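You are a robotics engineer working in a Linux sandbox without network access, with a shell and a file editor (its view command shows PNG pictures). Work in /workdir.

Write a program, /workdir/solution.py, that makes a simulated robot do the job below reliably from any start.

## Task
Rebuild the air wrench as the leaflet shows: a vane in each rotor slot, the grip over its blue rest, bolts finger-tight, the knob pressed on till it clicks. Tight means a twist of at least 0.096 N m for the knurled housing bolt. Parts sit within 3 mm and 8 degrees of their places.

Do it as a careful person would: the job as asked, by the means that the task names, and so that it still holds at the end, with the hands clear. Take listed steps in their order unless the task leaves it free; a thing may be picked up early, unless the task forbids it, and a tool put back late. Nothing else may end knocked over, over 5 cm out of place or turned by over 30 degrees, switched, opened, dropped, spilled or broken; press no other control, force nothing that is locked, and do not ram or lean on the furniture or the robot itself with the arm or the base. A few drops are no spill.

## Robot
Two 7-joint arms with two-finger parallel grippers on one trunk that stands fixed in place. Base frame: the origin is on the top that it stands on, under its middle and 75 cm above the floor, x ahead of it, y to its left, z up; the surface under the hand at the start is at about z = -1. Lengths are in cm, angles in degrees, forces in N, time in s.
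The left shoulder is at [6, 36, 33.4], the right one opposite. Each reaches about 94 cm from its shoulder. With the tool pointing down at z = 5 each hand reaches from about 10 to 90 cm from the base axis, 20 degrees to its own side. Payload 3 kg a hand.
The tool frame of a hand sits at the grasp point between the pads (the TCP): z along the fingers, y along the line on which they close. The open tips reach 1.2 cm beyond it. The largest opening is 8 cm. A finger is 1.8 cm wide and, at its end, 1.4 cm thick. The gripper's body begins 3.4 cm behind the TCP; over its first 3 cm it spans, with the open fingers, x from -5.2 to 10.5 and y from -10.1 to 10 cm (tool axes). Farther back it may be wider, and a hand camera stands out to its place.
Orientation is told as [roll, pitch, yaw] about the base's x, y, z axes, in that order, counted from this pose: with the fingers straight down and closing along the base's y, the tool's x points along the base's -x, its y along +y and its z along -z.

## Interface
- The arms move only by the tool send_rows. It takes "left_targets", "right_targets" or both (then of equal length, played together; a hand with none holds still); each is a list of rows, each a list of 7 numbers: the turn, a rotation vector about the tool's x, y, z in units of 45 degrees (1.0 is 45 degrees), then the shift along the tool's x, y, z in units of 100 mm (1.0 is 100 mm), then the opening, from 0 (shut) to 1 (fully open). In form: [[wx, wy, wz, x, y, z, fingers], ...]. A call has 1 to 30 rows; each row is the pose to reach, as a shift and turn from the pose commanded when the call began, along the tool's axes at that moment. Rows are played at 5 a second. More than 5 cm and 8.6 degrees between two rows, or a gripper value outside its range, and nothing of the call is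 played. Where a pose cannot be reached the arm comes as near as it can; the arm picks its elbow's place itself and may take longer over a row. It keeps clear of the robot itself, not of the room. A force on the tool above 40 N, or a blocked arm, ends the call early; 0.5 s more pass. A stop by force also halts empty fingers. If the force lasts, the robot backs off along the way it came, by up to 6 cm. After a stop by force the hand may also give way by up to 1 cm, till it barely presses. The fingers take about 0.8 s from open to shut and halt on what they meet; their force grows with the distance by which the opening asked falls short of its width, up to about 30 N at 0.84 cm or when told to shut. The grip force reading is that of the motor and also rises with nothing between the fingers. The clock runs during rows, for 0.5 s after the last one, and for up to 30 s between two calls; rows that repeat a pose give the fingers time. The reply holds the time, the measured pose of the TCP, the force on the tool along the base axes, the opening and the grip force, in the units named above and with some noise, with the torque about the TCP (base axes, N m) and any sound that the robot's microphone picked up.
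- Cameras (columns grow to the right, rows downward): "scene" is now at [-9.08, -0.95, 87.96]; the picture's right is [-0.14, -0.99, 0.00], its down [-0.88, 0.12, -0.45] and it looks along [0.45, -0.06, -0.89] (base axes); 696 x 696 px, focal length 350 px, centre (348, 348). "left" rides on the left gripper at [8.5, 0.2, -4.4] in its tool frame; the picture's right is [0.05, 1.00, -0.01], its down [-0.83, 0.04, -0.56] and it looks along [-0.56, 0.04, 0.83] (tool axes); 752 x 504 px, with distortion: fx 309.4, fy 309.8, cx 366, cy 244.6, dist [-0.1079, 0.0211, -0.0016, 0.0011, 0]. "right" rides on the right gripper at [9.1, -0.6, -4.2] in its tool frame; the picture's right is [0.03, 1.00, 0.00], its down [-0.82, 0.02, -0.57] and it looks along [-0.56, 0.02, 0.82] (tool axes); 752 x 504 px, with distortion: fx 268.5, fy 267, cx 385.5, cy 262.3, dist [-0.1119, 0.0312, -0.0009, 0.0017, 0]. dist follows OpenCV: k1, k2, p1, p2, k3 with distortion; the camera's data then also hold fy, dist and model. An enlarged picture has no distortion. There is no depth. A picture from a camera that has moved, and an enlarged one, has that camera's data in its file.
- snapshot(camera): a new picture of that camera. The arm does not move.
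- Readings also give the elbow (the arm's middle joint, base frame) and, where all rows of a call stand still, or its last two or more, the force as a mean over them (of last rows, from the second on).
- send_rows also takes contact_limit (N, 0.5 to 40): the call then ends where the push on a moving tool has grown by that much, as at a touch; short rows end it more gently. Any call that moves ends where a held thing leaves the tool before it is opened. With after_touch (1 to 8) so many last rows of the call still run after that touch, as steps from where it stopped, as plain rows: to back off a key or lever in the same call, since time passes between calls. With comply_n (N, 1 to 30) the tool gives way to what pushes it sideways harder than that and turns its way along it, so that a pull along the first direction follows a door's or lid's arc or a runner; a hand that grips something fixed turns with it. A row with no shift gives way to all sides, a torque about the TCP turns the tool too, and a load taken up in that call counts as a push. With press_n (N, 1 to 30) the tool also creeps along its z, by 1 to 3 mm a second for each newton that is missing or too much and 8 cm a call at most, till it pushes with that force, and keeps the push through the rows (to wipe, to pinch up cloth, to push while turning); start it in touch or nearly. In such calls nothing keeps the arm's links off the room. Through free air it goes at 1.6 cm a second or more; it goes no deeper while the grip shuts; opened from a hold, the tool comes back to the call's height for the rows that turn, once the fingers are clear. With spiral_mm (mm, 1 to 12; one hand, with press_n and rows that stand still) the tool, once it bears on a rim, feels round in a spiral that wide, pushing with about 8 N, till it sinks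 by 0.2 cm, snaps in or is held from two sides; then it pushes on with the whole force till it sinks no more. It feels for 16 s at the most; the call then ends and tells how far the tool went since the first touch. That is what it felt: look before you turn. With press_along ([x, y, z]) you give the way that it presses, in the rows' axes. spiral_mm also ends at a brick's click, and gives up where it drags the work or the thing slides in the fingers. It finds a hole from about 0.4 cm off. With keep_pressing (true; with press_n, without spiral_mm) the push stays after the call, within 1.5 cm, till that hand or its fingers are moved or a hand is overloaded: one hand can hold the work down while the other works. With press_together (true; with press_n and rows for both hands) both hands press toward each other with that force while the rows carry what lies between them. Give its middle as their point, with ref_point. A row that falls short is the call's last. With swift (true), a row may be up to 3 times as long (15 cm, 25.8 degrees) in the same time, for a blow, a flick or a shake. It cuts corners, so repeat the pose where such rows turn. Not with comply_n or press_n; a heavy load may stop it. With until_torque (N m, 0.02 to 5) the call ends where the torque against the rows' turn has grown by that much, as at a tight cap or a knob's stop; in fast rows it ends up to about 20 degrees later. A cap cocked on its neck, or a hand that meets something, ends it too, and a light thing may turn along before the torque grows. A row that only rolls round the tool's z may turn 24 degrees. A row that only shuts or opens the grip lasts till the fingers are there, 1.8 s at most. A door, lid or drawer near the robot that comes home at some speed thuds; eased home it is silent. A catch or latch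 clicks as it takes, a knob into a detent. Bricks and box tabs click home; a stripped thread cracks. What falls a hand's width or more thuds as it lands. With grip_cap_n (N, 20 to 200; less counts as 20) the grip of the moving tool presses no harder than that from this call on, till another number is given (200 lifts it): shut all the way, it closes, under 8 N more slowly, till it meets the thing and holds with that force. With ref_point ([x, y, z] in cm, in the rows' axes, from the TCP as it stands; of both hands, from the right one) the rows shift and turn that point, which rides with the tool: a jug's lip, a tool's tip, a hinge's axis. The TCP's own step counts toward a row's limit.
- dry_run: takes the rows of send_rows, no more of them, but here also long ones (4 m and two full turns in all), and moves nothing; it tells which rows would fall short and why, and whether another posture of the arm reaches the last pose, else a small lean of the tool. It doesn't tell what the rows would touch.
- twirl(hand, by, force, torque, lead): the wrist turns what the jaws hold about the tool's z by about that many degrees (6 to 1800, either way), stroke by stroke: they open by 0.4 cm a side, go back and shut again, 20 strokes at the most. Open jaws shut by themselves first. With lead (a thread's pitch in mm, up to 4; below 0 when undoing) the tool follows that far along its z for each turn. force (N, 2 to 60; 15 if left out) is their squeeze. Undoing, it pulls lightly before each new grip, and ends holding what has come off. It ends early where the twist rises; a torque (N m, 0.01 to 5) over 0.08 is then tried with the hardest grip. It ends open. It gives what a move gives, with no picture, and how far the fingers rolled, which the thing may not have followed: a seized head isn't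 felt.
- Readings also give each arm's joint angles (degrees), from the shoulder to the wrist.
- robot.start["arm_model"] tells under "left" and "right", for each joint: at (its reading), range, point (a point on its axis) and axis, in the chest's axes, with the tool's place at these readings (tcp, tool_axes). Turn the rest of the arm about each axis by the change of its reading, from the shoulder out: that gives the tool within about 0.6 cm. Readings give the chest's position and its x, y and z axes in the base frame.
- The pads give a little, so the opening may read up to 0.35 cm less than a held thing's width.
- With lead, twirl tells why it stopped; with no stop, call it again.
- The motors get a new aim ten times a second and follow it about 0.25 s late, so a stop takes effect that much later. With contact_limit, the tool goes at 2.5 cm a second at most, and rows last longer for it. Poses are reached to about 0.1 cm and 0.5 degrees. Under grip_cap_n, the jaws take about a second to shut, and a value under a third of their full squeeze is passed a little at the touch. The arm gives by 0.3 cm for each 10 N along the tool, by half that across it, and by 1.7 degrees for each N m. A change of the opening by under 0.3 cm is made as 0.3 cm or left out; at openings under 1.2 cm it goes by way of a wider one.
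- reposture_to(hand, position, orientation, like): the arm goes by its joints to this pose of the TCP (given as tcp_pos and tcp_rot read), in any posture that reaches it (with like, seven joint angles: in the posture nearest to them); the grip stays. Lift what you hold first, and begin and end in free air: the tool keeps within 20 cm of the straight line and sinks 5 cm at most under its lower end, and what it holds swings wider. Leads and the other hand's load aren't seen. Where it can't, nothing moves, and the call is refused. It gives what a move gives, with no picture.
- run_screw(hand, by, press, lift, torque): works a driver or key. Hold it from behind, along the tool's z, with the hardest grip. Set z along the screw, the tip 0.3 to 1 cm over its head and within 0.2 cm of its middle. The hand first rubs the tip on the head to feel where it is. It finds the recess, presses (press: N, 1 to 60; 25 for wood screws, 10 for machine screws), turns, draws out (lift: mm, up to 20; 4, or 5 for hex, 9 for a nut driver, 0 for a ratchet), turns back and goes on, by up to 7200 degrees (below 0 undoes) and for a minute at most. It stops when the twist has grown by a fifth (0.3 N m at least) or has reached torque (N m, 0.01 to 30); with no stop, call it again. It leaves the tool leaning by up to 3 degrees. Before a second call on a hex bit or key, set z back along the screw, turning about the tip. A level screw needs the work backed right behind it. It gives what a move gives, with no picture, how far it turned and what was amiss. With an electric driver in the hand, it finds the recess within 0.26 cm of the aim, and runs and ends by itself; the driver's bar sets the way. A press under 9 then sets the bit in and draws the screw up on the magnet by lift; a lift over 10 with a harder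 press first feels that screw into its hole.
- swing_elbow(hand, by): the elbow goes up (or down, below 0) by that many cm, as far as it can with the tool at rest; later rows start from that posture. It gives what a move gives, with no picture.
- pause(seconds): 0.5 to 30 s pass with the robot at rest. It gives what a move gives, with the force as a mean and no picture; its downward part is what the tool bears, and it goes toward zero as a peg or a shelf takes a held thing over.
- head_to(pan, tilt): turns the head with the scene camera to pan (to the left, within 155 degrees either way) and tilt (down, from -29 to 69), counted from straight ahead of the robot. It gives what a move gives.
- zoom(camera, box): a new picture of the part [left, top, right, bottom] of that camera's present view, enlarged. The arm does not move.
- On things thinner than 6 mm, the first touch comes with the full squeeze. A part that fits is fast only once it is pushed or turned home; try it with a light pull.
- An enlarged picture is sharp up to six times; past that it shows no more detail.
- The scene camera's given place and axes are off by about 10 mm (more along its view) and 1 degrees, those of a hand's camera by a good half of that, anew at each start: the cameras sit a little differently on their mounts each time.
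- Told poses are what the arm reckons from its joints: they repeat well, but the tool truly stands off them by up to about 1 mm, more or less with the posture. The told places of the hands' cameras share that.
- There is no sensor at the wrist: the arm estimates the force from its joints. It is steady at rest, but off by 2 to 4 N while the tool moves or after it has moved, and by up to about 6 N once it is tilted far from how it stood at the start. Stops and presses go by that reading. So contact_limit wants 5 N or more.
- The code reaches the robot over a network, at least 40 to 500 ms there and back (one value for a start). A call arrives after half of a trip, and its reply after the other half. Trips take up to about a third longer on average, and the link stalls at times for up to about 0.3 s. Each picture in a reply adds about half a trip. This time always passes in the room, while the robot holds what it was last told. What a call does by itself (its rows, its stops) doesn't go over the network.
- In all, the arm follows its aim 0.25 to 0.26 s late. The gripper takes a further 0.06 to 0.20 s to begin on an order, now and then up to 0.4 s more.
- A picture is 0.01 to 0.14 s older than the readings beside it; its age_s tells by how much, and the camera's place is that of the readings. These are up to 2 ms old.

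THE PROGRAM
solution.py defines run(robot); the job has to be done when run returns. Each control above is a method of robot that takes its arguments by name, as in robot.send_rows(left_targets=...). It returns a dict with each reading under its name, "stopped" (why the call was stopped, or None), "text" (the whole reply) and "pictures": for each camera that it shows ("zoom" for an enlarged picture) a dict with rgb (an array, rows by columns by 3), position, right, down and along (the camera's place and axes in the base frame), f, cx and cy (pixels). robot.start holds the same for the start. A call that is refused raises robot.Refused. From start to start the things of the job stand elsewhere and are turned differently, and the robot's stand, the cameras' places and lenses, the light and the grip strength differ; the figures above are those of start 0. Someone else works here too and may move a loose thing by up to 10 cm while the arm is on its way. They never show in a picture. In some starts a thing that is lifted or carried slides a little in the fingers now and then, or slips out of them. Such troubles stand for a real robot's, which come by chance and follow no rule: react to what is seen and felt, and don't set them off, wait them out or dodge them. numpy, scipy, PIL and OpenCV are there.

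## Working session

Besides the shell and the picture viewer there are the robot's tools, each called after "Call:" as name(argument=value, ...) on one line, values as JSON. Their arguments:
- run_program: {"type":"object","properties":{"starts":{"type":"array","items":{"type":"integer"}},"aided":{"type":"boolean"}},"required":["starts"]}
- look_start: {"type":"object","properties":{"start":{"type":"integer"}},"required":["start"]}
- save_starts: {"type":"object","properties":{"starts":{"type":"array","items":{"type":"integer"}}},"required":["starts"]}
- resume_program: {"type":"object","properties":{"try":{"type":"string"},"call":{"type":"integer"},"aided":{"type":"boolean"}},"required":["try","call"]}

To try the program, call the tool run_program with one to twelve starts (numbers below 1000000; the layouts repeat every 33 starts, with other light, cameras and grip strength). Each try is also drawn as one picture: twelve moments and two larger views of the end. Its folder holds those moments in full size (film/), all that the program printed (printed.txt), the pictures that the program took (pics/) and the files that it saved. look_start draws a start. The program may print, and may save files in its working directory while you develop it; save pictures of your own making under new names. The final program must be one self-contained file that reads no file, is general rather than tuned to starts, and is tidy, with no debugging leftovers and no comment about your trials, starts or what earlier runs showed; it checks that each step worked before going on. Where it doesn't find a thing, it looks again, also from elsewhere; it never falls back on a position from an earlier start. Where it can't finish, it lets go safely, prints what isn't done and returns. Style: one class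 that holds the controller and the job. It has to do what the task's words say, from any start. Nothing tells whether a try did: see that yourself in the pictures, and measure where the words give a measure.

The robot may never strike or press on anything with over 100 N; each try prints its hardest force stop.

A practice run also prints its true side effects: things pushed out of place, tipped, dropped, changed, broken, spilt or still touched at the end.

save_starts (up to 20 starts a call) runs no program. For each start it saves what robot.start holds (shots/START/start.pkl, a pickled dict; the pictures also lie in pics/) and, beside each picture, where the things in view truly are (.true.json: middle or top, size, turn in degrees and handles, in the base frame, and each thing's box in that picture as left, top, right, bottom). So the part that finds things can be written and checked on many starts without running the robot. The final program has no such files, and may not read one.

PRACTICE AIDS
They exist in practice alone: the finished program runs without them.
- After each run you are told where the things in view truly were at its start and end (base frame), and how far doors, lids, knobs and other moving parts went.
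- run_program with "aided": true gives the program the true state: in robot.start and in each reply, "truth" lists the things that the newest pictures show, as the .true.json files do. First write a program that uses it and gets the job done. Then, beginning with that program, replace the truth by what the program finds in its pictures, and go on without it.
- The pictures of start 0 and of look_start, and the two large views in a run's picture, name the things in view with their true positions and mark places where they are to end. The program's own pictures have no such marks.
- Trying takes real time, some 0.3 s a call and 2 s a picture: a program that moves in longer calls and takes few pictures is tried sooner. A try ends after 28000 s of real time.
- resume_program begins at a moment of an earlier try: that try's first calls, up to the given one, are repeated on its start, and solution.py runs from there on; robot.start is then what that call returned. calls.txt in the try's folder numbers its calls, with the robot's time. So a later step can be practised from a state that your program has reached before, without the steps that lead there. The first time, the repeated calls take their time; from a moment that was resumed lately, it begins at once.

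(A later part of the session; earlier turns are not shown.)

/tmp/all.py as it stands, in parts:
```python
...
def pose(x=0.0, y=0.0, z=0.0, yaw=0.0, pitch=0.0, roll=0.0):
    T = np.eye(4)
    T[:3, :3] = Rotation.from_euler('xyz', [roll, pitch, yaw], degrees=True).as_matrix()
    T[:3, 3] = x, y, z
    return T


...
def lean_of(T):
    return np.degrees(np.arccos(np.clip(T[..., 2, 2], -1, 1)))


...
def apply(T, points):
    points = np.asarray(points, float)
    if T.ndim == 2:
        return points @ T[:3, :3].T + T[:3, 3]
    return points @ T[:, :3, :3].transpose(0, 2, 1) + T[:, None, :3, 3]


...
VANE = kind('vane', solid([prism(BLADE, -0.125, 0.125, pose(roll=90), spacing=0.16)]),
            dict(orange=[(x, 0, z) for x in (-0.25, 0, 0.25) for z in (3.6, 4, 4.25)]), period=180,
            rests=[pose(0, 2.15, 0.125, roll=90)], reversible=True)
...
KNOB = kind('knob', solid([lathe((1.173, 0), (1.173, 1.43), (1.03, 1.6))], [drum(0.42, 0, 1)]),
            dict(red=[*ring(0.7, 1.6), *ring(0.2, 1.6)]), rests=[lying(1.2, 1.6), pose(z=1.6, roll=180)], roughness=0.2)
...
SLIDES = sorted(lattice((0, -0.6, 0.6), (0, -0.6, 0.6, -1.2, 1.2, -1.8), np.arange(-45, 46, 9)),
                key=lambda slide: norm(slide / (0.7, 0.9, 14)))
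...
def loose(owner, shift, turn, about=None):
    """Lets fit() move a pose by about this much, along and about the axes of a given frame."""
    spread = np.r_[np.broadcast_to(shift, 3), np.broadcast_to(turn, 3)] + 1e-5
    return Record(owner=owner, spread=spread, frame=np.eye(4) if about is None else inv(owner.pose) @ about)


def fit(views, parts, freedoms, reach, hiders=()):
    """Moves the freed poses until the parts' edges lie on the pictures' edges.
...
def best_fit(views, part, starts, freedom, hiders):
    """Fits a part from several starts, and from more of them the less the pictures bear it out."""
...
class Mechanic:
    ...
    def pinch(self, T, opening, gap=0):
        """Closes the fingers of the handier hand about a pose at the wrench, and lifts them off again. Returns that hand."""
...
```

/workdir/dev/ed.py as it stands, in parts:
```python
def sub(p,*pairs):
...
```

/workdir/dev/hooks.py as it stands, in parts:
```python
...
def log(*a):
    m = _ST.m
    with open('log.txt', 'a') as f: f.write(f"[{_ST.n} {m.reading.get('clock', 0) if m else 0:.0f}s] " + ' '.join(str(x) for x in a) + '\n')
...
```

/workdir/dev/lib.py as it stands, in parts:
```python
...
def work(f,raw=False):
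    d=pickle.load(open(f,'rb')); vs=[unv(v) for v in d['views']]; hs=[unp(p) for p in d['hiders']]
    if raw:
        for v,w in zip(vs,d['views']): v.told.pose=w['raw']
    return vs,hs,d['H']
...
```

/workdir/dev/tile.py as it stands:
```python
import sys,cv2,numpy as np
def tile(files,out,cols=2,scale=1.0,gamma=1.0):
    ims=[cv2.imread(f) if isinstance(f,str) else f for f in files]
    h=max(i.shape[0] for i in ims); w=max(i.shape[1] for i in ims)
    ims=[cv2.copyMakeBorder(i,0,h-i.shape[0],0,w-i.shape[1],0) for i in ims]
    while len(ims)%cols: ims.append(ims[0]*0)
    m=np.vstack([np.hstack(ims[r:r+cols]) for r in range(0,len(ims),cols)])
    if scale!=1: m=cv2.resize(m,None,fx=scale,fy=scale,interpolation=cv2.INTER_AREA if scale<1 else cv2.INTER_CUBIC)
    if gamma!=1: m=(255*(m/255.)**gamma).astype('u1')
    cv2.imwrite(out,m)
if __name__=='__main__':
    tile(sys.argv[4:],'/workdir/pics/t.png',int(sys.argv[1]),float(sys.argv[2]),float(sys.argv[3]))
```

```bash
cd /workdir/dev; cat hooks.py; cat lib.py; cat x8.py x9.py; cat an
```

```text
# ================= development hooks
import pickle as _pk, time as _time, traceback as _tb, base64 as _b64, zlib as _zl
_CAP = 10000; _LOG = []; _ST = Record(n=0, m=None, t0=_time.time(), truth={}, depth=0)
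def log(*a):
    m = _ST.m
    with open('log.txt', 'a') as f: f.write(f"[{_ST.n} {m.reading.get('clock', 0) if m else 0:.0f}s] " + ' '.join(str(x) for x in a) + '\n')
def fm(T, n=2):
    return '(' + ','.join(f'{x:.{n}f}' for x in T[:3, 3]) + f'|y{yaw_of(T):.1f} l{lean_of(T):.1f})'
def fd(T):
    return '(' + ','.join(f'{x:.2f}' for x in T[:3, 3]) + '|' + ','.join(f'{x:.1f}' for x in turn_of(T)) + ')'
class _Robot:
    def __init__(s, r): s.r = r; s.start = r.start; s.Refused = r.Refused
    def __getattr__(s, name):
        def call(**k):
            if _time.time() - _ST.t0 > _CAP: raise TimeoutError('dev cap')
            try: out = getattr(s.r, name)(**k)
            except s.r.Refused as e: log('REFUSED', name, e); raise
            _ST.n += 1
            opts = {a: b for a, b in k.items() if 'targets' not in a}
            h = k.get('hand') or ('left' if 'left_targets' in k else 'right')
            if name == 'dry_run':
                if 'every row is in' not in out['text']: log('  dry', h, out['text'][:200].replace('\n', ' '))
            elif name != 'zoom':
                extra = {a: b for a, b in out.items() if not a.startswith(('left_', 'right_', 'chest', 'head', 'text', 'pictures', 'clock', 'truth', 'stopped')) and 'joints allow' not in a and 'times' not in a and 'stops so' not in a}
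                if out['stopped'] or extra or name not in ('send_rows', 'pause', 'head_to') or set(opts) - {'contact_limit', 'pan', 'tilt', 'seconds'}:
                    log('  ', name, h, opts, out.get(h + '_tcp_pos'), 'F', out.get(h + '_ft_force'), 'gap', out.get(h + '_finger_gap'), str(out['stopped'])[:110], str(extra)[:400] if extra else '')
            for t in out.get('truth') or []: _ST.truth[t['name'], tuple(t['centre'])] = t
            return out
        return call
def _draw(view, parts, hiders=()):
    im = (255 * (view.rgb[..., ::-1] / 255.) ** .75).astype('u1').copy()
    for k, part in enumerate(parts):
        P, _ = seen_edges(part.kind.shape, part.pose, eye_of(view)[:3, 3], [h for h in hiders if h is not part]); P = P[P[:, 2] > part.buried]
        for p in project(view, P):
            if abs(p).max() < 1e4: cv2.circle(im, tuple(int(c) for c in np.round(p * 16)), 14, (0, 255, 0) if k == len(parts) - 1 else (255, 0, 255), -1, cv2.LINE_AA, 4)
    return im
def _save(name, views, parts, hiders=()):
    cv2.imwrite(f'o{_ST.n:04d}_{name.replace(" ", "")}.jpg', np.hstack([cv2.copyMakeBorder(_draw(v, parts, hiders), 0, max(len(w.rgb) for w in views) - len(v.rgb), 0, 0, 0) for v in views]), [cv2.IMWRITE_JPEG_QUALITY, 88])
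def _pp(p): return dict(kind=p.kind.name, pose=p.pose, buried=p.buried, rest={k: v for k, v in vars(p).items() if k not in ('kind', 'pose', 'buried')})
def _vv(v): return dict(png=cv2.imencode('.png', v.rgb)[1], f=v.f, centre=v.centre, told=v.told.pose, mount=v.mount.pose)
def _wrap(owner, name, before=None, after=None):
    g = globals()
    old = getattr(owner, name, None) if owner else g.get(name)
    if old is None: return
    def new(*a, **k):
        b = before(*a, **k) if before else None
        r = old(*a, **k)
        if after: after(r, b, *a, **k)
        return r
    setattr(owner, name, new) if owner else g.__setitem__(name, new)
def _stray_after(r, b, views, masks, kind, bench, lik):
    log('find_stray', kind.name, ' '.join(f'{fm(p.pose, 1)}{p.score:.2f}' for p in r), f'{_time.process_time() - b:.0f}s'); _save('stray', views, r)
    _pk.dump(([_vv(v) for v in views], [np.packbits(m) for m in masks], [kind.name], bench, _state(_ST.m, False)), open(f'g{_ST.n:04d}.pkl', 'wb'))
_wrap(None, 'find_stray', before=lambda *a: _time.process_time(), after=_stray_after)
def _parts_after(r, b, views, masks, wanted, bench, fallen=None):
    fallen = fallen and _pp(fallen)
    log('find_parts', len(wanted), fallen and fallen['kind'], ' '.join(f'{p.kind.name[:3]}{fm(p.pose, 1)}{p.score:.2f}' for p in r)); _save('find', views, r)
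    _pk.dump(([_vv(v) for v in views], [np.packbits(m) for m in masks], [k.name for k in wanted], bench, fallen), open(f'f{_ST.n:04d}.pkl', 'wb'))
_wrap(None, 'find_parts', after=_parts_after)
_wrap(Mechanic, 'calibrate', after=lambda r, b, s, h: log('calibrated', h.name, fd(h.mount.pose), 'nose', fm(s.nose.pose, 3), round(s.nose.support, 2)))
_wrap(Mechanic, '__init__', after=lambda r, b, s, robot: setattr(_ST, 'm', s))
def _dump(m): _pk.dump(_state(m), open(f's{len(m.placed):02d}_{m.reading["clock"]:.1f}.pkl', 'wb'))
_wrap(Mechanic, 'install', before=lambda s, k: (log('=====', k.name, len(s.placed), 'wall', round(_time.time() - _ST.t0)), _dump(s)))
_wrap(Mechanic, 'plan', after=lambda w, b, s, p, g, **k: log('fine' if k else 'plan', p.kind.name, fm(p.pose), *((w.hand.name, f'cost {w.cost:.1f} w{w.grip.width} pick', fm(w.pick, 1), 'put', fm(w.put, 1), f'lift {w.lift:.2f}') if w else ['NONE'])))
_wrap(Mechanic, 'photo', after=lambda v, b, s, h, p: setattr(_ST, 'views', [*getattr(_ST, 'views', []), v][-2:]))
_wrap(Mechanic, 'look_closely', before=lambda s, h, p: p.pose, after=lambda r, b, s, h, p: (log('close', r, fm(p.pose), 'chg', fd(inv(b) @ p.pose), f'sup {p.support:.2f}'), _save('close' + p.kind.name, _ST.views, [p]), _pk.dump(([_vv(v) for v in _ST.views], _pp(p), b), open(f'c{_ST.n:04d}.pkl', 'wb'))))
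def _work_after(r, b, s, h, p):
    _ST.work = r; _ST.shift = [round(norm((inv(t) @ v.told.pose)[:3, 3]), 2) for v, t in zip(r[0], _ST.tolds[-2:])]
    _pk.dump(dict(views=[dict(_vv(v), raw=t) for v, t in zip(r[0], _ST.tolds[-2:])], hiders=[_pp(x) for x in r[1]], H=r[2]), open(f'w{_ST.n:04d}.pkl', 'wb'))
_ST.tolds = []
_wrap(Mechanic, 'photo', after=lambda v, *a: _ST.tolds.append(v.told.pose))
_wrap(Mechanic, 'look_at_work', after=_work_after)
_wrap(Mechanic, 'measure_load', before=lambda s, h, **k: h.load.pose, after=lambda r, b, s, h, **k: (log('show' if k else 'load', 'ok' if r else 'SLID', fd(inv(b) @ h.load.pose), f'sup {h.load.part.support:.2f}'), _save('load' + h.load.part.kind.name, _ST.work[0], [*s.landmarks(), h.load.part], _ST.work[1])))
_wrap(Mechanic, 'measure_seated', after=lambda r, b, s, h, p, seat: (log('SEATED' if r else 'NOT SEATED', p.kind.name, fd(inv(seat) @ p.pose), 'in nose', fm(inv(s.nose.pose) @ p.pose), f'sup {p.support:.2f}'), _save('seat' + p.kind.name, _ST.work[0], [*s.landmarks(), p], _ST.work[1])))
_wrap(Mechanic, 'let_go', before=lambda s, h, *a: log('let go at', fm(inv(s.nose.pose) @ s.measured(h) @ h.load.pose), 'F', s.reading[h.name + '_ft_force']))
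_ST.trace = []
_wrap(Mechanic, 'send', after=lambda r, b, s, h, poses, **k: _ST.trace.append((h.aim, s.measured(h), s.reading[h.name + '_ft_force'])))
def _push_after(r, b, s, h, goal, force, *a, **k):
    off = h.load.pose if h.load else pose(z=-1.2)
    log(f'  push {force}N left {r:.2f}:', ' '.join('%.2f/%.0f' % ((inv(s.nose.pose) @ m @ off)[2, 3], (m[2, 3] - a[2, 3]) / GIVE) for k, (a, m, f) in enumerate(_ST.trace) if k in (0, len(_ST.trace) - 1) or m[2, 3] - a[2, 3] > 2.5 * GIVE), 'xy', (inv(s.nose.pose) @ s.measured(h) @ off)[:2, 3].round(2), 'F', np.round(max((f for a, m, f in _ST.trace), key=norm, default=0)))
_wrap(Mechanic, 'push', before=lambda *a, **k: _ST.trace.clear(), after=_push_after)
def _noisy(name):
    old = getattr(Mechanic, name)
    def new(*a):
        try: return old(*a)
        except Exception as e: log('TROUBLE', repr(e), *([] if type(e) is LookupError else [_tb.format_exc()])); raise
    setattr(Mechanic, name, new)
for _n in ('install', 'make_room', 'tighten', 'get_to_know_the_bench', 'withdraw'): _noisy(_n)
_wrap(Mechanic, 'tighten', before=lambda s, b: (log('===== tighten wall', round(_time.time() - _ST.t0)), _dump(s)))
_wrap(Mechanic, 'make_room', before=lambda s: (log('===== make room'), _dump(s)))
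_wrap(Mechanic, 'set_aside', before=lambda s, p: log('ASIDE', p.kind.name))
_wrap(None, 'fit', after=lambda r, b, views, parts, *a: setattr(_ST, 'fitted', parts))
_wrap(Mechanic, 'still_there', after=lambda r, b, s, h, p: (log('still', r, fd(inv(p.pose) @ _ST.fitted[0].pose), f'sup {_ST.fitted[0].support:.2f}'), _save('still' + p.kind.name, _ST.views[-1:], _ST.fitted)))
_wrap(Mechanic, 'square_up', after=lambda r, b, s: log('squared', *[p.kind.name[:3] + fm(inv(s.nose.pose) @ p.pose) for p in s.placed if p.kind in KEYED]))
_wrap(Mechanic, 'scan_spot', before=lambda s, spot, kinds: log('NOTE scan', np.round(spot), [k.name for k in s.missing() if k in kinds]))
_wrap(Mechanic, 'second_look', before=lambda s, p: log('NOTE second look'))
_wrap(Mechanic, 'drags', after=lambda r, b, s, p: log('NOTE drags', len(r), apply(inv(s.nose.pose) @ p.pose, [(0, 0, 0), (0, 0, p.kind.height)]).round(1).tolist(), *[(h.name, g, fm(inv(s.nose.pose) @ S), (v @ s.nose.pose[:3, :3]).round(1).tolist()) for h, g, S, v in r[:1]]))
#MORE
def _state(m, full=True):
    if getattr(_ST, 'first', None) is None and m.first_view: _ST.first = dict(_vv(m.first_view), png=cv2.imencode('.jpg', m.first_view.rgb, [cv2.IMWRITE_JPEG_QUALITY, 80])[1])
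    return dict(first=getattr(_ST, 'first', None) if full else None, lost=[_pp(p) for p in m.lost], bench=m.bench, leaflet=m.leaflet, wood=m.wood.astype('f2'), nose=_pp(m.nose), spare=[_pp(p) for p in m.spare], placed=[_pp(p) for p in m.placed], n=_ST.n, furniture=[_pp(p) for p in m.holders],
                cams=[{k: ({a: (b.shape if a == 'rgb' else b) for a, b in v.items()} if k == 'lens' else v) for k, v in vars(h).items()} for h in m.hands])
def _restore(robot, blob):
    d = _pk.loads(_zl.decompress(_b64.b64decode(blob))); m = Mechanic.__new__(Mechanic); m.robot = robot; _ST.m = m
    K = {k.name: k for k in (*ORDER, NOSE, RACK, BLOCK)}
    mk = lambda p: Record(kind=K[p['kind']], pose=p['pose'], buried=p['buried'], **p['rest'])
    m.bench, m.leaflet, m.wood, m.nose = d['bench'], d['leaflet'], d['wood'].astype(float), mk(d['nose'])
    m.spare, m.placed = [mk(p) for p in d['spare']], [mk(p) for p in d['placed']]
    m.clicked = False; m.parking = 20; m.at_seat = None; v = d.get('first'); m.first_view = v and make_view(cv2.imdecode(v['png'], 1), v['f'], v['centre'], v['told'], Record(pose=v['mount'])); m.lost, m.tight, m.tried_ways, m.tried_posts = [], [], [], []; m.refuted = []; m.tried_starts = []; m.tried_drags = []; m.lost = [mk(p) for p in d.get('lost', [])]
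    m.holders = [mk(p) for p in d.get('furniture', [])]
    if not m.holders:
        m.holders = [make_part(k, m.nose.pose @ pose(x, y, -NOSE_HEIGHT)) for k, x, y in ((RACK, -7, -11.95), (BLOCK, 22, -11))]
        x, y, _ = apply(inv(m.nose.pose), m.wood).T; m.wood = m.wood[(y > -7) | (y < -16)]
    cams = [Record(**c) for c in d['cams']]
    for c in cams: c.lens['rgb'] = np.zeros(c.lens['rgb'], 'u1')
    m.hands = cams[:2]; m.lookout = m.hands[0]; m.balked = False; _ST.n = d['n']; m.reading = {}; m.reading = robot.pause(seconds=0.5)
    return m
import glob,pickle,json,time,sys
_src=''.join(open(f).read() for f in sorted(glob.glob('/workdir/src/[a-y]_*.py'))); open('/tmp/all.py','w').write(_src); exec(compile(_src,'/tmp/all.py','exec'))
from tile import tile
def load(name,mount=None):
    d=pickle.load(open(name+'.pkl','rb')); p=d['pic']; rgb=cv2.imread(name+'.png')[...,::-1].copy()
    return make_view(rgb,p['f'],(p['cx']-.5,p['cy']-.5),camera_pose(p),mount or Record(pose=np.eye(4)))
def truth(i):
    out=[]
    for f in sorted(glob.glob(f'/workdir/shots/{i}/pics/*.true.json')):
        d=json.load(open(f))
        for t in (d if isinstance(d,list) else d.get('things',d)):
            if not any(t['centre']==o['centre'] for o in out): out.append(t)
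    return out
def survey(i):
    v=stitch([load(f'/workdir/runs/007_start{i}/t{j}{k}') for j in range(2) for k in range(4)])
    h,w=v.rgb.shape[:2]; v.grey=np.median(v.rgb[h//4:h*3//4,w//4:w*3//4].reshape(-1,3),0); return v
def draw(view,parts,hiders=(),im=None,col=(0,255,0),label=False):
    if im is None: im=(255*(view.rgb[...,::-1]/255.)**.75).astype('u1').copy()
    for part in parts:
        P,_=seen_edges(part.kind.shape,part.pose,eye_of(view)[:3,3],[h for h in hiders if h is not part]); P=P[P[:,2]>part.buried]
        for p in project(view,P):
            if abs(p).max()<1e4: cv2.circle(im,tuple(int(c) for c in np.round(p*16)),12,col,-1,cv2.LINE_AA,4)
        if label: cv2.putText(im,f'{part.kind.name[:3]}{part.score:.2f}',tuple(int(c) for c in project(view,part.pose[:3,3])),0,.5,(0,255,255),1,cv2.LINE_AA)
    return im
def zooms(run): return sorted(glob.glob(f'/workdir/runs/{run}/pics/*_zoom.png'),key=lambda f:int(f.split('/')[-1].split('_')[0]))
def pic(f,mount=None):
    p=json.load(open(f[:-4]+'.json')); rgb=cv2.imread(f)[...,::-1].copy()
    return make_view(rgb,p['f'],(p['cx']-.5,p['cy']-.5),camera_pose(p),mount or Record(pose=np.eye(4)))
def unv(d): return make_view(cv2.imdecode(d['png'],1),d['f'],d['centre'],d['told'],Record(pose=d['mount']))
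KINDS={k.name:k for k in (*ORDER,NOSE,FINGER,PALM,RACK,BLOCK)}
def fm(T, n=2): return '(' + ','.join(f'{x:.{n}f}' for x in T[:3, 3]) + f'|y{yaw_of(T):.1f} l{lean_of(T):.1f})'
def fd(T): return '(' + ','.join(f'{x:.2f}' for x in T[:3, 3]) + '|' + ','.join(f'{x:.1f}' for x in turn_of(T)) + ')'
def unp(p): return Record(kind=KINDS[p['kind']],pose=p['pose'],buried=p['buried'],**p['rest'])
def work(f,raw=False):
    d=pickle.load(open(f,'rb')); vs=[unv(v) for v in d['views']]; hs=[unp(p) for p in d['hiders']]
    if raw:
        for v,w in zip(vs,d['views']): v.told.pose=w['raw']
    return vs,hs,d['H']
def found(f):
    vs,ms,wanted,bench,fallen=pickle.load(open(f,'rb')); vs=[unv(v) for v in vs]
    return vs,[np.unpackbits(m)[:v.rgb[...,0].size].reshape(v.rgb.shape[:2])>0 for m,v in zip(ms,vs)],[KINDS[k] for k in wanted],bench,fallen

def shrink(v,P,n=55):
    k=min(1,n*apply(inv(eye_of(v)),P)[2]/v.f); w=make_view(cv2.resize(v.rgb,None,fx=k,fy=k,interpolation=cv2.INTER_AREA),v.f*k,(v.centre+.5)*k-.5,v.told.pose,v.mount); return w
def mech(f):
    d=f if isinstance(f,dict) else pickle.load(open(sorted(glob.glob(f))[0],'rb')); m=Mechanic.__new__(Mechanic)
    m.bench, m.leaflet, m.wood, m.nose = d['bench'], d['leaflet'], d['wood'].astype(float), unp(d['nose'])
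    m.spare, m.placed = [unp(p) for p in d['spare']], [unp(p) for p in d['placed']]
    m.holders=[unp(p) for p in d.get('furniture',[])]; m.refuted=[]; m.tried_starts=[]; m.tried_drags=[]; m.tried_posts=[]; m.tried_ways=[]; m.lost=[unp(p) for p in d.get('lost',[])]
    if not m.holders:
        m.holders = [make_part(k, m.nose.pose @ pose(x, y, -NOSE_HEIGHT)) for k, x, y in ((RACK, -7, -11.95), (BLOCK, 22, -11))]
        x, y, _ = apply(inv(m.nose.pose), m.wood).T; m.wood = m.wood[(y > -7) | (y < -16)]
    cams = [Record(**c) for c in d['cams']]; m.hands = cams[:2]; return m
def opts(m,part,goal,n=4,relief=None):
    t=time.time(); o=m.options(part,goal,relief or m.relief([part])); print(part.kind.name,len(o),'options %.1fs'%(time.time()-t))
    for w in o[:n]: print('  ',w.hand.name, f'cost {w.cost:.1f} w{w.grip.width} pick', fm(w.pick, 1), 'put', fm(w.put, 1), f'lift {w.lift:.2f}')
    return o
def mapim(m,part=None,H=None,gap=4):
    r=m.relief([part])[0]; im=cv2.applyColorMap(np.clip((r-m.bench)*16,0,255).astype('u1'),cv2.COLORMAP_JET)
    if part is not None: im[map_cells(apply(part.pose,part.kind.shape.edges[:,:3]))]=255
    if H is not None: im[map_cells(apply(H,np.vstack([PALM_POINTS[PALM_POINTS[:,2]<11],finger_points(gap)])))]=(255,0,255)
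    return im[::-1,::-1][90:600,180:1020]

def stray(m,vs,kind):
    """runs scan_spot on stored views; returns the best candidate whatever its score"""
    g=globals(); old=g['find_stray']; out=[]
    def fs(*a): r=old(*a); out.extend(r); return []
    g['find_stray']=fs; m.two_views=lambda *a:vs; m.missing=lambda:[kind]
    try: m.scan_spot((0,0),[kind])
    finally: g['find_stray']=old
    return out
def _test(m):
    global PARKING
    PARKING = PARKING[:6]
    m.persist(m.install, ORDER[len(m.placed)])
def _test(m):
    done = set(); old = Mechanic.show; rng = None
    def show(s, hand, H):
        nonlocal rng
        seed = int(abs(s.robot.start['left_tcp_pos'][0]) * 100) + _SALT
        rng = rng or np.random.default_rng(seed)
        n = len(s.placed)
        if n not in done and (n + seed) % 3 == 0:
            done.add(n)
            W = [hand.aim, *s.routes(hand, hand.aim, H, s.relief([hand.load.part]), hand.load)[0]]
            if s.in_reach(hand, W[1:]):
                P = [between(a, b, t) for a, b in zip(W, W[1:]) for t in np.linspace(0, 1, int(max(norm((a - b)[:3, 3]) / 3.5, norm(turn_of(inv(a) @ b)) / 8)) + 2)[1:]]
                k = int(rng.uniform(0, 0.8) * len(P))
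                s.move(hand, *P[:k + 1])
                s.send(hand, [P[k]])
                rows = s.rows(hand, [P[min(k + j, len(P) - 1)] for j in (1, 2, 3, 3)])
                for r in list(rows.values())[0][1:]: r[6] = min(1, (hand.load.grip.width + 1.5) / 8)
                s.reading = s.robot.send_rows(**rows); hand.aim = s.measured(hand)
                log('NOTE INJECTED DROP', hand.load.part.kind.name, fm(inv(s.nose.pose) @ hand.aim @ hand.load.pose, 1))
                s.move(hand, hand.aim, gap=0); s.check_grip(hand)
        return old(s, hand, H)
    Mechanic.show = show
    m.work()
_SALT = 0
#!/usr/bin/env python3
"""an RUNPREFIX [width] [max lines]: anomalies only"""
import sys,glob,re
W=int(sys.argv[2]) if len(sys.argv)>2 else 130; N=int(sys.argv[3]) if len(sys.argv)>3 else 14
for d in sorted(glob.glob(f'/workdir/runs/{sys.argv[1]}*'),key=lambda d:int(d.split('start')[-1])):
    step=''; L=open(d+'/log.txt').read().splitlines(); out={}
    for i,l in enumerate(L):
        if '=====' in l: w=l.split('=====')[1].split('wall')[0].split(); step=w[0][:4]+(w[-1] if w[-1].isdigit() else ''); continue
        if re.search('  dry |too hard|torque grew|show SLID|reposture|^ +raise|^LookupError|NOT SEATED housing|END',l): continue
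        m=re.search(r'push (\d+)N left (\S+):',l)
        if re.search('TROUBLE|SLID|NOT SEATED|stopped in|ASIDE|REFUSED|NONE|Error|thud|out of reach|Stopped|NOTE',l) or m and int(m[1])<12 and float(m[2])>0.25 and step[:4] not in ('hous','make'):
            l=re.sub(r'\s+',' ',l)
            for a,b in (('send_rows ',''),(r'stopped in row \d+ \(\w+ hand\): ',''),(r'the force on the tool passed its limit at (\d+).*',r'FORCE \1'),('the force on the tool changed.*','TOUCH'),(r'LookupError',''),(r"None \{'\w+ hand out of reach.*?\(row \d+:",'REACH'),(r' \{[^{}]*\} \[',' ['),(r' in nose \(.*?\)',''),(r'F \[.*?\] gap \S+','')): l=re.sub(a,b,l)
            out.setdefault(step+re.sub(r'[-\d.,]+','',l)[:28],[]).append(f'{step:6} '+l[:W])
    print('##',d.split('/')[-1],step,L[-1])
    for v in list(out.values())[:N]: print(v[0],f'x{len(v)}' if len(v)>1 else '')
```

```bash
cd /workdir/dev; for s in 27 28 29 30 32; do ./an 054_start$s 150 8; done; cat build.py; cat ed.py
```

```text
## 054_start27 knob18 [1474 2200s] END wall 2666 cpu 191
bear12 [876 1028s] NOT SEATED bearing (-0.01,0.03,0.52|0.0,0.8,-10.0) sup 0.77 
bolt16 [1108 1283s] left [42.94, -13.16, 22.4]  REACH joint 1 at its end (1 is at the shoulder); short by 2.3 cm and 2.0 degrees)'} 
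## 054_start28 knob18 [1470 2281s] END wall 2637 cpu 186
## 054_start29 knob18 [2028 3215s] END wall 4350 cpu 336
fron2  [253 351s] TROUBLE ('the front plate has been moved') 
vane5  [505 647s] right [32.71, -6.04, 14.91]  the held thing left the tool; the commanded pose is now the measured one {'heard': 'thud'} 
vane5  [508 653s] TROUBLE ('the vane is not in the fingers') 
vane5  [575 732s] NOTE scan [32. -4. -0.] ['vane'] 
vane5  [581 741s] plan vane (31.81,-1.46,-0.14|y-11.1 l90.5) NONE 
vane6  [643 812s] plan vane (31.81,-1.46,-0.14|y-11.1 l90.5) NONE 
vane7  [693 864s] plan vane (31.81,-1.46,-0.14|y-11.1 l90.5) NONE 
vane8  [744 916s] plan vane (31.81,-1.46,-0.14|y-11.1 l90.5) NONE 
## 054_start30 knob18 [1416 2596s] END wall 2786 cpu 183
## 054_start32 knob18 [1507 3234s] END wall 4052 cpu 201
bear12 [896 1525s] NOT SEATED bearing (0.00,-0.01,0.53|-0.0,1.5,-0.0) sup 0.69 x2
"""build.py [test file|-] [state pkl] ; build.py final"""
import sys,glob,zlib,base64
s=''.join(open(f).read() for f in sorted(glob.glob('/workdir/src/*_*.py')))
if sys.argv[1:2]!=['final']:
    s+=open('/workdir/dev/hooks.py').read()
    blob=base64.b64encode(zlib.compress(open(sys.argv[2],'rb').read())) if len(sys.argv)>2 else None
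    s+=f'_BLOB={blob!r}\n'+(open(sys.argv[1]).read() if sys.argv[1:] and sys.argv[1]!='-' else 'def _test(m): m.work()\n')
    s+='''
def run(robot):
    robot = _Robot(robot)
    try: _test(_restore(robot, _BLOB) if _BLOB else Mechanic(robot))
    except Exception: log(_tb.format_exc()); print('EXC')
    log('END wall', round(_time.time() - _ST.t0), 'cpu', round(_time.process_time()))
'''
compile(s,'s','exec'); open('/workdir/solution.py','w').write(s); print(len(s.splitlines()),'lines')
def sub(p,*pairs):
    p='/workdir/'+{'a':'src/a_geometry.py','b':'src/b_parts.py','c':'src/c_vision.py','d':'src/d_robot.py','e':'src/e_job.py','h':'dev/hooks.py'}[p]
    s=open(p).read()
    for a,b in zip(pairs[::2],pairs[1::2]):
        if isinstance(a,tuple):
            assert s.count(a[0])==1,(a,s.count(a[0])); i=s.index(a[0]); j=s.index(a[1],i) if a[1] else len(s); s=s[:i]+(b[:-len(a[1])] if a[1] and b.endswith(a[1]) else b)+s[j:]
        else:
            assert s.count(a)==1,(a,s.count(a)); s=s.replace(a,b)
    open(p,'w').write(s)
```

```bash
cd /workdir/dev; ./seg 054_start88 1463 1560 200 | head -50; ls ../runs/054_start88/o14[6-9]* ../runs/054_start88/o15[0-5]*
```

```text
[1463 2929s] SEATED bolt (-0.00,0.00,0.01|0.1,0.0,-0.0) in nose (-1.79,-3.10,-0.79|y95.2 l0.1) sup 0.51
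[1463 2929s] ===== knob 18 wall 3030
[1465 2929s] plan knob (30.54,34.04,-0.14|y0.0 l0.0) left cost 3.6 w2.35 pick (30.7,34.0,1.4|y-20.0 l20.0) put (37.3,9.9,15.7|y-95.5 l20.0) lift 0.00
[1471 2941s] close True (30.47,34.08,-0.16|y-0.1 l0.1) chg (-0.07,0.03,-0.01|-0.0,0.1,-0.1) sup 0.33
[1474 2944s] still True (0.02,-0.01,0.00|0.0,0.0,-0.0) sup 0.33
[1481 2956s] show ok (-0.35,0.29,0.05|3.3,3.1,-0.0) sup 0.36
[1486 2966s] load ok (-0.00,0.00,-0.01|-0.0,-0.0,-0.0) sup 0.33
[1491 2979s]   push 4N left 0.46: 9.48/0 9.27/6 9.26/0 xy [0.08 0.05] F [-3.  2.  5.]
[1496 2984s] show ok (-0.37,0.14,-0.23|-2.7,-9.6,0.4) sup 0.38
[1500 2993s] load ok (0.00,0.01,-0.00|-0.0,-0.0,-0.0) sup 0.26
[1506 3008s]   push 4N left 0.26: 9.42/-0 9.05/5 9.05/0 xy [-0.02  0.  ] F [-3.  3.  4.]
[1511 3014s] show ok (0.08,0.10,-0.25|2.4,-7.4,0.7) sup 0.36
[1518 3027s] load ok (0.00,-0.00,-0.01|-0.0,-0.0,0.0) sup 0.31
[1523 3041s]   push 4N left 0.04: 9.42/-1 8.85/0 xy [0.   0.08] F [-3. -1. -2.]
[1525 3041s] load ok (-0.00,-0.01,-0.01|-0.0,0.0,0.0) sup 0.29
[1534 3071s]   push 10N left 0.30: 8.83/4 8.83/8 8.80/7 8.69/5 8.69/8 8.69/12 8.52/8 8.50/12 8.59/2 xy [0.05 0.08] F [-3. -4. 11.]
[1534 3071s] let go at (0.05,0.08,8.59|y19.4 l0.1) F [-2.5, -2.5, 1.1]
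[1559 3108s]   push 26N left -0.32: 10.56/1 9.59/5 9.56/8 9.53/11 9.52/14 9.50/16 9.49/19 9.49/21 9.49/24 9.48/26 9.48/28 9.51/1 xy [-0.02  0.03] F [-3.  2. 25.]
../runs/054_start88/o1463_seatbolt.jpg
../runs/054_start88/o1471_closeknob.jpg
../runs/054_start88/o1474_stillknob.jpg
../runs/054_start88/o1481_loadknob.jpg
../runs/054_start88/o1486_loadknob.jpg
../runs/054_start88/o1496_loadknob.jpg
../runs/054_start88/o1500_loadknob.jpg
../runs/054_start88/o1511_loadknob.jpg
../runs/054_start88/o1518_loadknob.jpg
../runs/054_start88/o1525_loadknob.jpg
```

```bash
cd /workdir/dev; python3 tile.py 1 1 1 ../runs/054_start88/o1481_loadknob.jpg ../runs/054_start88/o1486_loadknob.jpg; ls ../runs/*/o*_loadknob.jpg | wc -l
```

```text
118
```

View /workdir/pics/t.png

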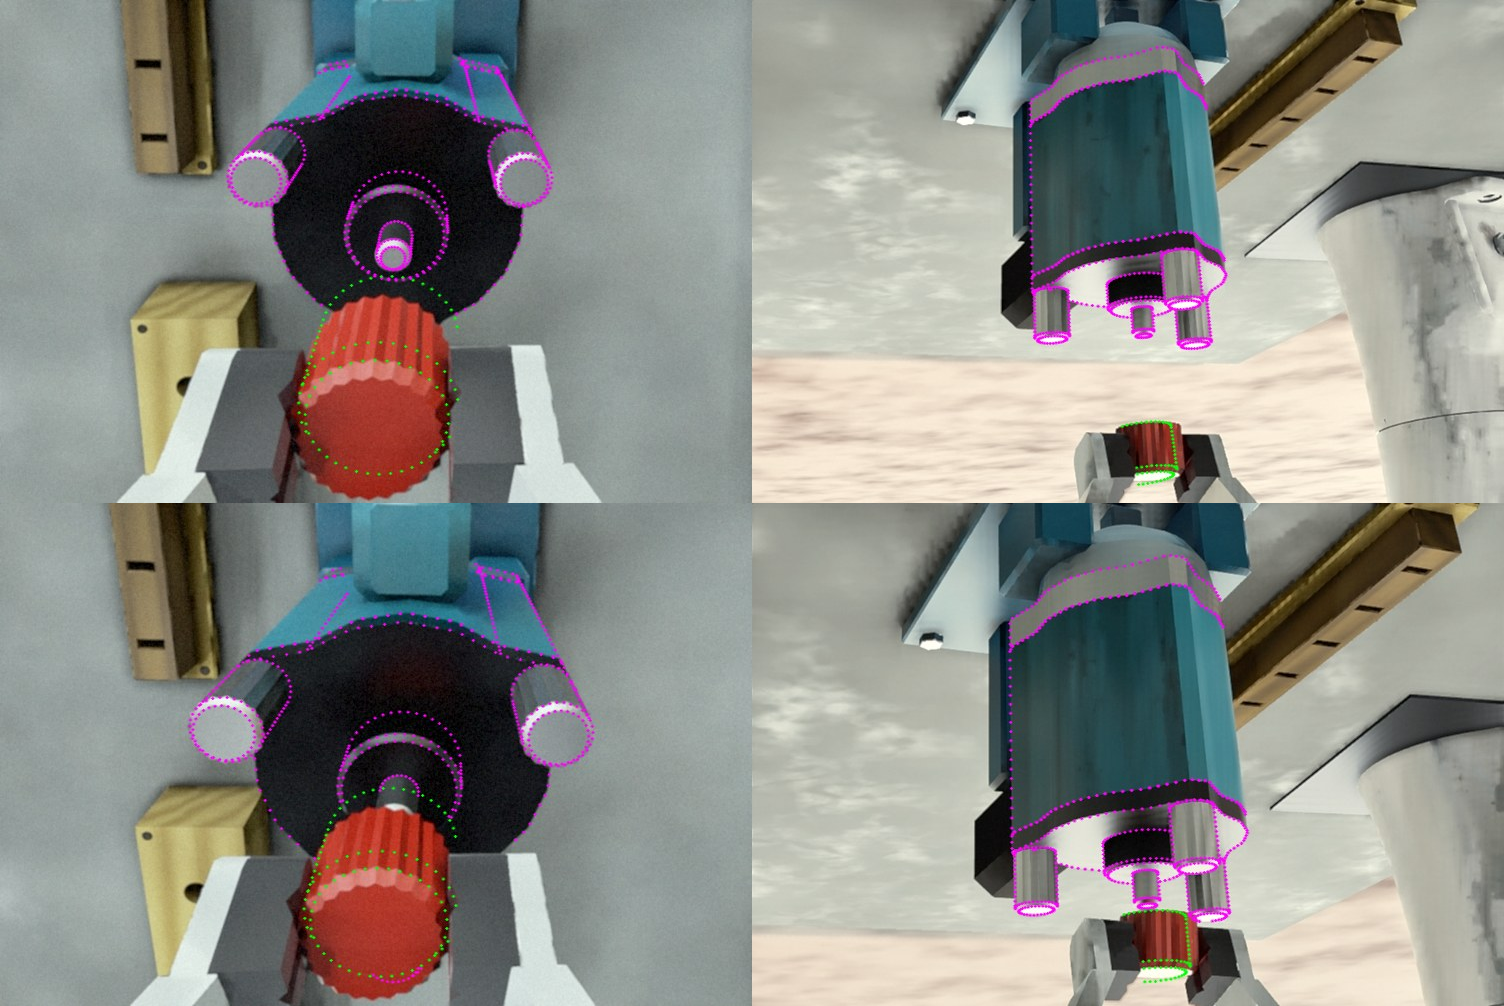

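```bash
cd /workdir/dev; export OMP_NUM_THREADS=1; cat > t60.py <<'E'
from lib import *
import lib,re
G=vars(lib)
files=[]
for d in sorted(glob.glob('/workdir/runs/0[345]*')):
    try: L=open(d+'/log.txt').read().splitlines()
    except: continue
    for l in L:
        m=re.match(r'\[(\d+) .*\] show',l)
        if m and glob.glob(f'{d}/o{int(m[1]):04d}_loadknob.jpg'): files.append(f'{d}/w{int(m[1]):04d}.pkl'); break
old=G['edge_profiles']
def run(f,colour,off=None):
    G['edge_profiles']=(lambda v,P,d,r,by_colour: old(v,P,d,r,colour))
    views,hiders,H=work(f); part=hiders[-4]
    if off is not None: part.pose=part.pose@off
    T0=part.pose; pinch=pose(*apply(T0,(0,0,1)))@pose(*-H[:3,3])@H
    starts=[pinch @ pose(x, 0, z, pitch=turn) @ inv(pinch) @ part.pose for x, z, turn in SLIDES][:12]
    free=loose(part,(0.3,0.1,0.3),(2,4,2),pinch)
    out=[]
    for T in starts:
        part.pose=T; fit(views,[part],[free],0.4,hiders); out.append((part.support,part.pose))
    return T0,out
if __name__=='__main__':
  for f in files:
    s=f.split('/')[-2]
    for colour in (False,True):
        T0,out=run(f,colour); b=max(out,key=lambda o:o[0])
        s+=f' | {out[0][0]:.2f} {norm((inv(T0)@out[0][1])[:3,3]):.2f} best {b[0]:.2f} {norm((inv(T0)@b[1])[:3,3]):.2f} l{lean_of(inv(T0)@b[1]):.1f} n{sum(norm((inv(b[1])@o[1])[:3,3])<.1 for o in out)}'
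    print(s,flush=True)
E
python3 t60.py
```

```text
030_start3 | 0.46 0.02 best 0.46 0.02 l0.3 n3 | 0.34 0.09 best 0.34 0.10 l1.0 n7
031_start0 | 0.47 0.02 best 0.47 0.02 l0.1 n5 | 0.29 0.02 best 0.31 0.02 l0.6 n7
031_start4 | 0.54 0.04 best 0.54 0.04 l0.1 n4 | 0.39 0.03 best 0.40 0.04 l0.1 n10
031_start6 | 0.46 0.11 best 0.46 0.11 l0.3 n5 | 0.28 0.17 best 0.30 0.20 l0.6 n8
031_start8 | 0.42 0.16 best 0.42 0.16 l0.5 n6 | 0.28 0.17 best 0.29 0.16 l0.7 n10
032_start10 | 0.41 0.38 best 0.41 0.38 l0.4 n2 | 0.29 0.13 best 0.29 0.13 l0.2 n2
032_start11 | 0.53 0.03 best 0.53 0.03 l0.1 n10 | 0.35 0.22 best 0.40 0.02 l0.6 n7
032_start12 | 0.55 0.04 best 0.55 0.04 l0.4 n6 | 0.38 0.03 best 0.39 0.02 l0.3 n8
032_start2 | 0.60 0.10 best 0.60 0.10 l0.6 n9 | 0.38 0.13 best 0.39 0.13 l1.2 n10
032_start3 | 0.47 0.05 best 0.48 0.06 l0.4 n4 | 0.38 0.08 best 0.38 0.08 l0.4 n9
032_start7 | 0.50 0.07 best 0.50 0.07 l0.2 n5 | 0.37 0.07 best 0.38 0.07 l0.2 n7
038_start1 | 0.55 0.05 best 0.56 0.04 l0.3 n6 | 0.45 0.06 best 0.46 0.07 l1.1 n8
038_start13 | 0.54 0.14 best 0.55 0.15 l0.8 n8 | 0.34 0.09 best 0.35 0.05 l1.1 n10
038_start14 | 0.50 0.05 best 0.50 0.05 l0.3 n6 | 0.34 0.04 best 0.34 0.04 l0.4 n7
038_start15 | 0.42 0.06 best 0.42 0.06 l1.6 n3 | 0.29 0.03 best 0.29 0.03 l0.7 n10
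038_start19 | 0.50 0.02 best 0.50 0.02 l0.3 n9 | 0.35 0.02 best 0.36 0.03 l0.7 n8
038_start5 | 0.55 0.07 best 0.56 0.08 l0.4 n6 | 0.40 0.08 best 0.40 0.08 l0.4 n9
038_start9 | 0.49 0.03 best 0.50 0.03 l0.1 n8 | 0.34 0.04 best 0.34 0.04 l0.4 n9
048_start16 | 0.58 0.04 best 0.59 0.04 l0.2 n9 | 0.52 0.06 best 0.52 0.06 l0.7 n11
048_start17 | 0.57 0.13 best 0.57 0.11 l0.3 n7 | 0.54 0.17 best 0.54 0.18 l1.1 n9
048_start18 | 0.62 0.07 best 0.64 0.06 l0.4 n8 | 0.43 0.05 best 0.44 0.03 l0.8 n8
048_start19 | 0.52 0.07 best 0.52 0.08 l0.4 n8 | 0.36 0.08 best 0.36 0.08 l0.3 n10
048_start34 | 0.55 0.09 best 0.55 0.09 l0.4 n8 | 0.42 0.09 best 0.43 0.09 l0.4 n9
048_start42 | 0.54 0.08 best 0.54 0.08 l0.4 n7 | 0.38 0.09 best 0.38 0.09 l0.5 n8
048_start47 | 0.50 0.14 best 0.50 0.14 l0.3 n8 | 0.35 0.10 best 0.35 0.10 l0.5 n9
048_start48 | 0.49 0.08 best 0.49 0.08 l0.2 n5 | 0.23 0.09 best 0.28 0.15 l9.1 n3
049_start21 | 0.50 0.05 best 0.51 0.06 l0.9 n6 | 0.33 0.05 best 0.34 0.06 l0.9 n9
049_start23 | 0.48 0.09 best 0.48 0.10 l0.5 n6 | 0.36 0.16 best 0.36 0.16 l0.2 n9
049_start24 | 0.54 0.01 best 0.54 0.02 l0.5 n6 | 0.34 0.01 best 0.34 0.02 l1.1 n5
049_start25 | 0.53 0.09 best 0.53 0.10 l0.2 n6 | 0.35 0.10 best 0.36 0.10 l0.6 n7
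049_start26 | 0.50 0.07 best 0.50 0.07 l0.4 n7 | 0.34 0.05 best 0.34 0.05 l0.3 n8
054_start27 | 0.52 0.03 best 0.52 0.03 l0.2 n6 | 0.35 0.04 best 0.36 0.04 l0.2 n10
054_start28 | 0.51 0.15 best 0.52 0.15 l0.5 n9 | 0.37 0.14 best 0.38 0.14 l0.7 n6
054_start29 | 0.49 0.04 best 0.50 0.04 l0.6 n6 | 0.40 0.03 best 0.40 0.03 l0.2 n10
054_start30 | 0.55 0.08 best 0.55 0.09 l0.4 n8 | 0.44 0.08 best 0.45 0.08 l0.2 n8
054_start32 | 0.51 0.02 best 0.51 0.03 l0.3 n7 | 0.37 0.04 best 0.38 0.04 l0.3 n9
054_start88 | 0.46 0.03 best 0.46 0.03 l0.7 n1 | 0.33 0.02 best 0.33 0.02 l0.6 n6
```

```bash
cd /workdir/dev; export OMP_NUM_THREADS=1; cat > e28.py <<'E'
from ed import sub
sub('c', "by_colour=part.kind is VANE and span > 0.11", "by_colour=part.kind in (VANE, KNOB) and span > 0.11",
"""    for count, part.pose in enumerate(starts):
        fit(views, [part], [freedom], 0.4, hiders)
        best = max(best, (part.support + 0.05 * (count == 0), part.pose), key=lambda b: b[0])
        if count >= 4 and""", """    for count, part.pose in enumerate([starts[0], *starts]):
        fit(views, [part], [freedom], 0.4 if count else 0.1, hiders)
        best = max(best, (part.support + 0.05 * (count < 2), part.pose), key=lambda b: b[0])
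        if count > 4 and""")
E
python3 e28.py
cat > t61.py <<'E'
from t60 import *
rng=np.random.default_rng(0)
tot=np.zeros(2)
for f in files:
    s=f.split('/')[-2]
    views,hiders,H=work(f); part=hiders[-4]
    T0=part.pose; pinch=pose(*apply(T0,(0,0,1)))@pose(*-H[:3,3])@H
    fit(views,[part],[loose(part,(0.3,0.1,0.3),(2,4,2),pinch)],0.1,hiders); true=part.pose
    offs=[pose(*rng.normal(0,(.25,.03,.15)),pitch=rng.normal(0,6)) for _ in range(3)]
    for k,colour in enumerate((False,True)):
        G['edge_profiles']=(lambda v,P,d,r,by_colour: old(v,P,d,r,colour and by_colour))
        s+=' |'
        for o in offs:
            part.pose=pinch@o@inv(pinch)@true
            starts=[pinch @ pose(x, 0, z, pitch=turn) @ inv(pinch) @ part.pose for x, z, turn in SLIDES]
            best_fit(views,part,starts,loose(part,(0.3,0.1,0.3),(2,4,2),pinch),hiders)
            e=norm((inv(true)@part.pose)[:3,3]); tot[k]+=e>.1; s+=f' {e:.2f}/{part.support:.2f}'
    if '0.0' not in s or any(float(x.split('/')[0])>.1 for x in s.split() if '/' in x): print(s,flush=True)
print(tot)
E
time python3 t61.py
```

```text
032_start10 | 0.00/0.44 1.48/0.44 0.00/0.44 | 0.00/0.44 0.00/0.44 0.00/0.44
[1. 0.]
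real	2m16.432s
user	2m15.675s
sys	0m0.270s
```

```bash
cd /workdir/dev; ./seg 054_start88 1560 1800 170 | grep -v "push 3\|push 26" | head -30; ls ../runs/054_start88/o15[6-9]* ; python3 tile.py 1 1 1 $(ls ../runs/054_start88/o*_seatknob.jpg | head -1)
```

```text
[1563 3112s] NOT SEATED knob (-0.27,0.02,0.17|-3.5,-2.9,-0.1) in nose (-0.26,0.05,8.37|y-0.5 l4.5) sup 0.28
[1578 3136s] NOT SEATED knob (-0.25,0.03,0.15|-4.0,-5.4,-0.0) in nose (-0.24,0.06,8.35|y-0.4 l6.7) sup 0.27
[1593 3158s] NOT SEATED knob (-0.10,0.01,0.20|-4.9,-6.2,-0.0) in nose (-0.08,0.04,8.40|y-0.4 l7.9) sup 0.28
[1593 3158s] TROUBLE LookupError('the knob does not sit right')
[1627 3216s] find_parts 1 None 
[1627 3216s] ===== knob 18 wall 3380
[1627 3216s] NOTE second look
[1635 3233s] NOT SEATED knob (-0.22,-0.05,0.12|-3.3,-7.6,-0.2) in nose (-0.19,-0.02,8.32|y-0.5 l8.2) sup 0.30
[1656 3265s] NOT SEATED knob (-0.19,-0.06,0.06|0.6,-8.3,-0.2) in nose (-0.16,-0.03,8.26|y-0.5 l8.3) sup 0.28
[1679 3299s] NOT SEATED knob (-0.23,-0.16,0.10|-1.8,-5.7,-0.2) in nose (-0.21,-0.12,8.30|y-0.5 l6.0) sup 0.28
[1703 3336s] NOT SEATED knob (-0.24,-0.14,0.11|-3.7,-7.9,-0.2) in nose (-0.21,-0.10,8.31|y-0.4 l8.7) sup 0.25
[1705 3336s] plan knob (37.20,10.32,14.23|y-95.6 l8.7) left cost 3.7 w2.35 pick (37.3,10.5,15.8|y-25.6 l8.7) put (37.3,10.1,15.7|y-85.4 l0.0) lift 0.40
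[1714 3353s] close False (37.20,10.32,14.23|y-95.6 l8.7) chg (-0.00,0.00,-0.00|0.0,-0.0,-0.0) sup 0.25
[1714 3353s] TROUBLE LookupError('the knob is not where it was')
[1747 3401s] find_parts 1 None 
[1747 3401s] ===== knob 18 wall 3581
[1769 3430s] find_parts 1 None 
[1769 3430s] NOTE scan [ -0. -67.  -0.] ['knob']
[1777 3452s] find_stray knob  0s
[1777 3452s] NOTE scan [37. 10. 15.] ['knob']
[1791 3484s] find_stray knob (28.3,10.2,2.0|y172.2 l58.1)0.12 12s
[1791 3484s] NOTE scan [ 1. 61. -0.] ['knob']
../runs/054_start88/o1563_seatknob.jpg
../runs/054_start88/o1578_seatknob.jpg
../runs/054_start88/o1593_seatknob.jpg
```

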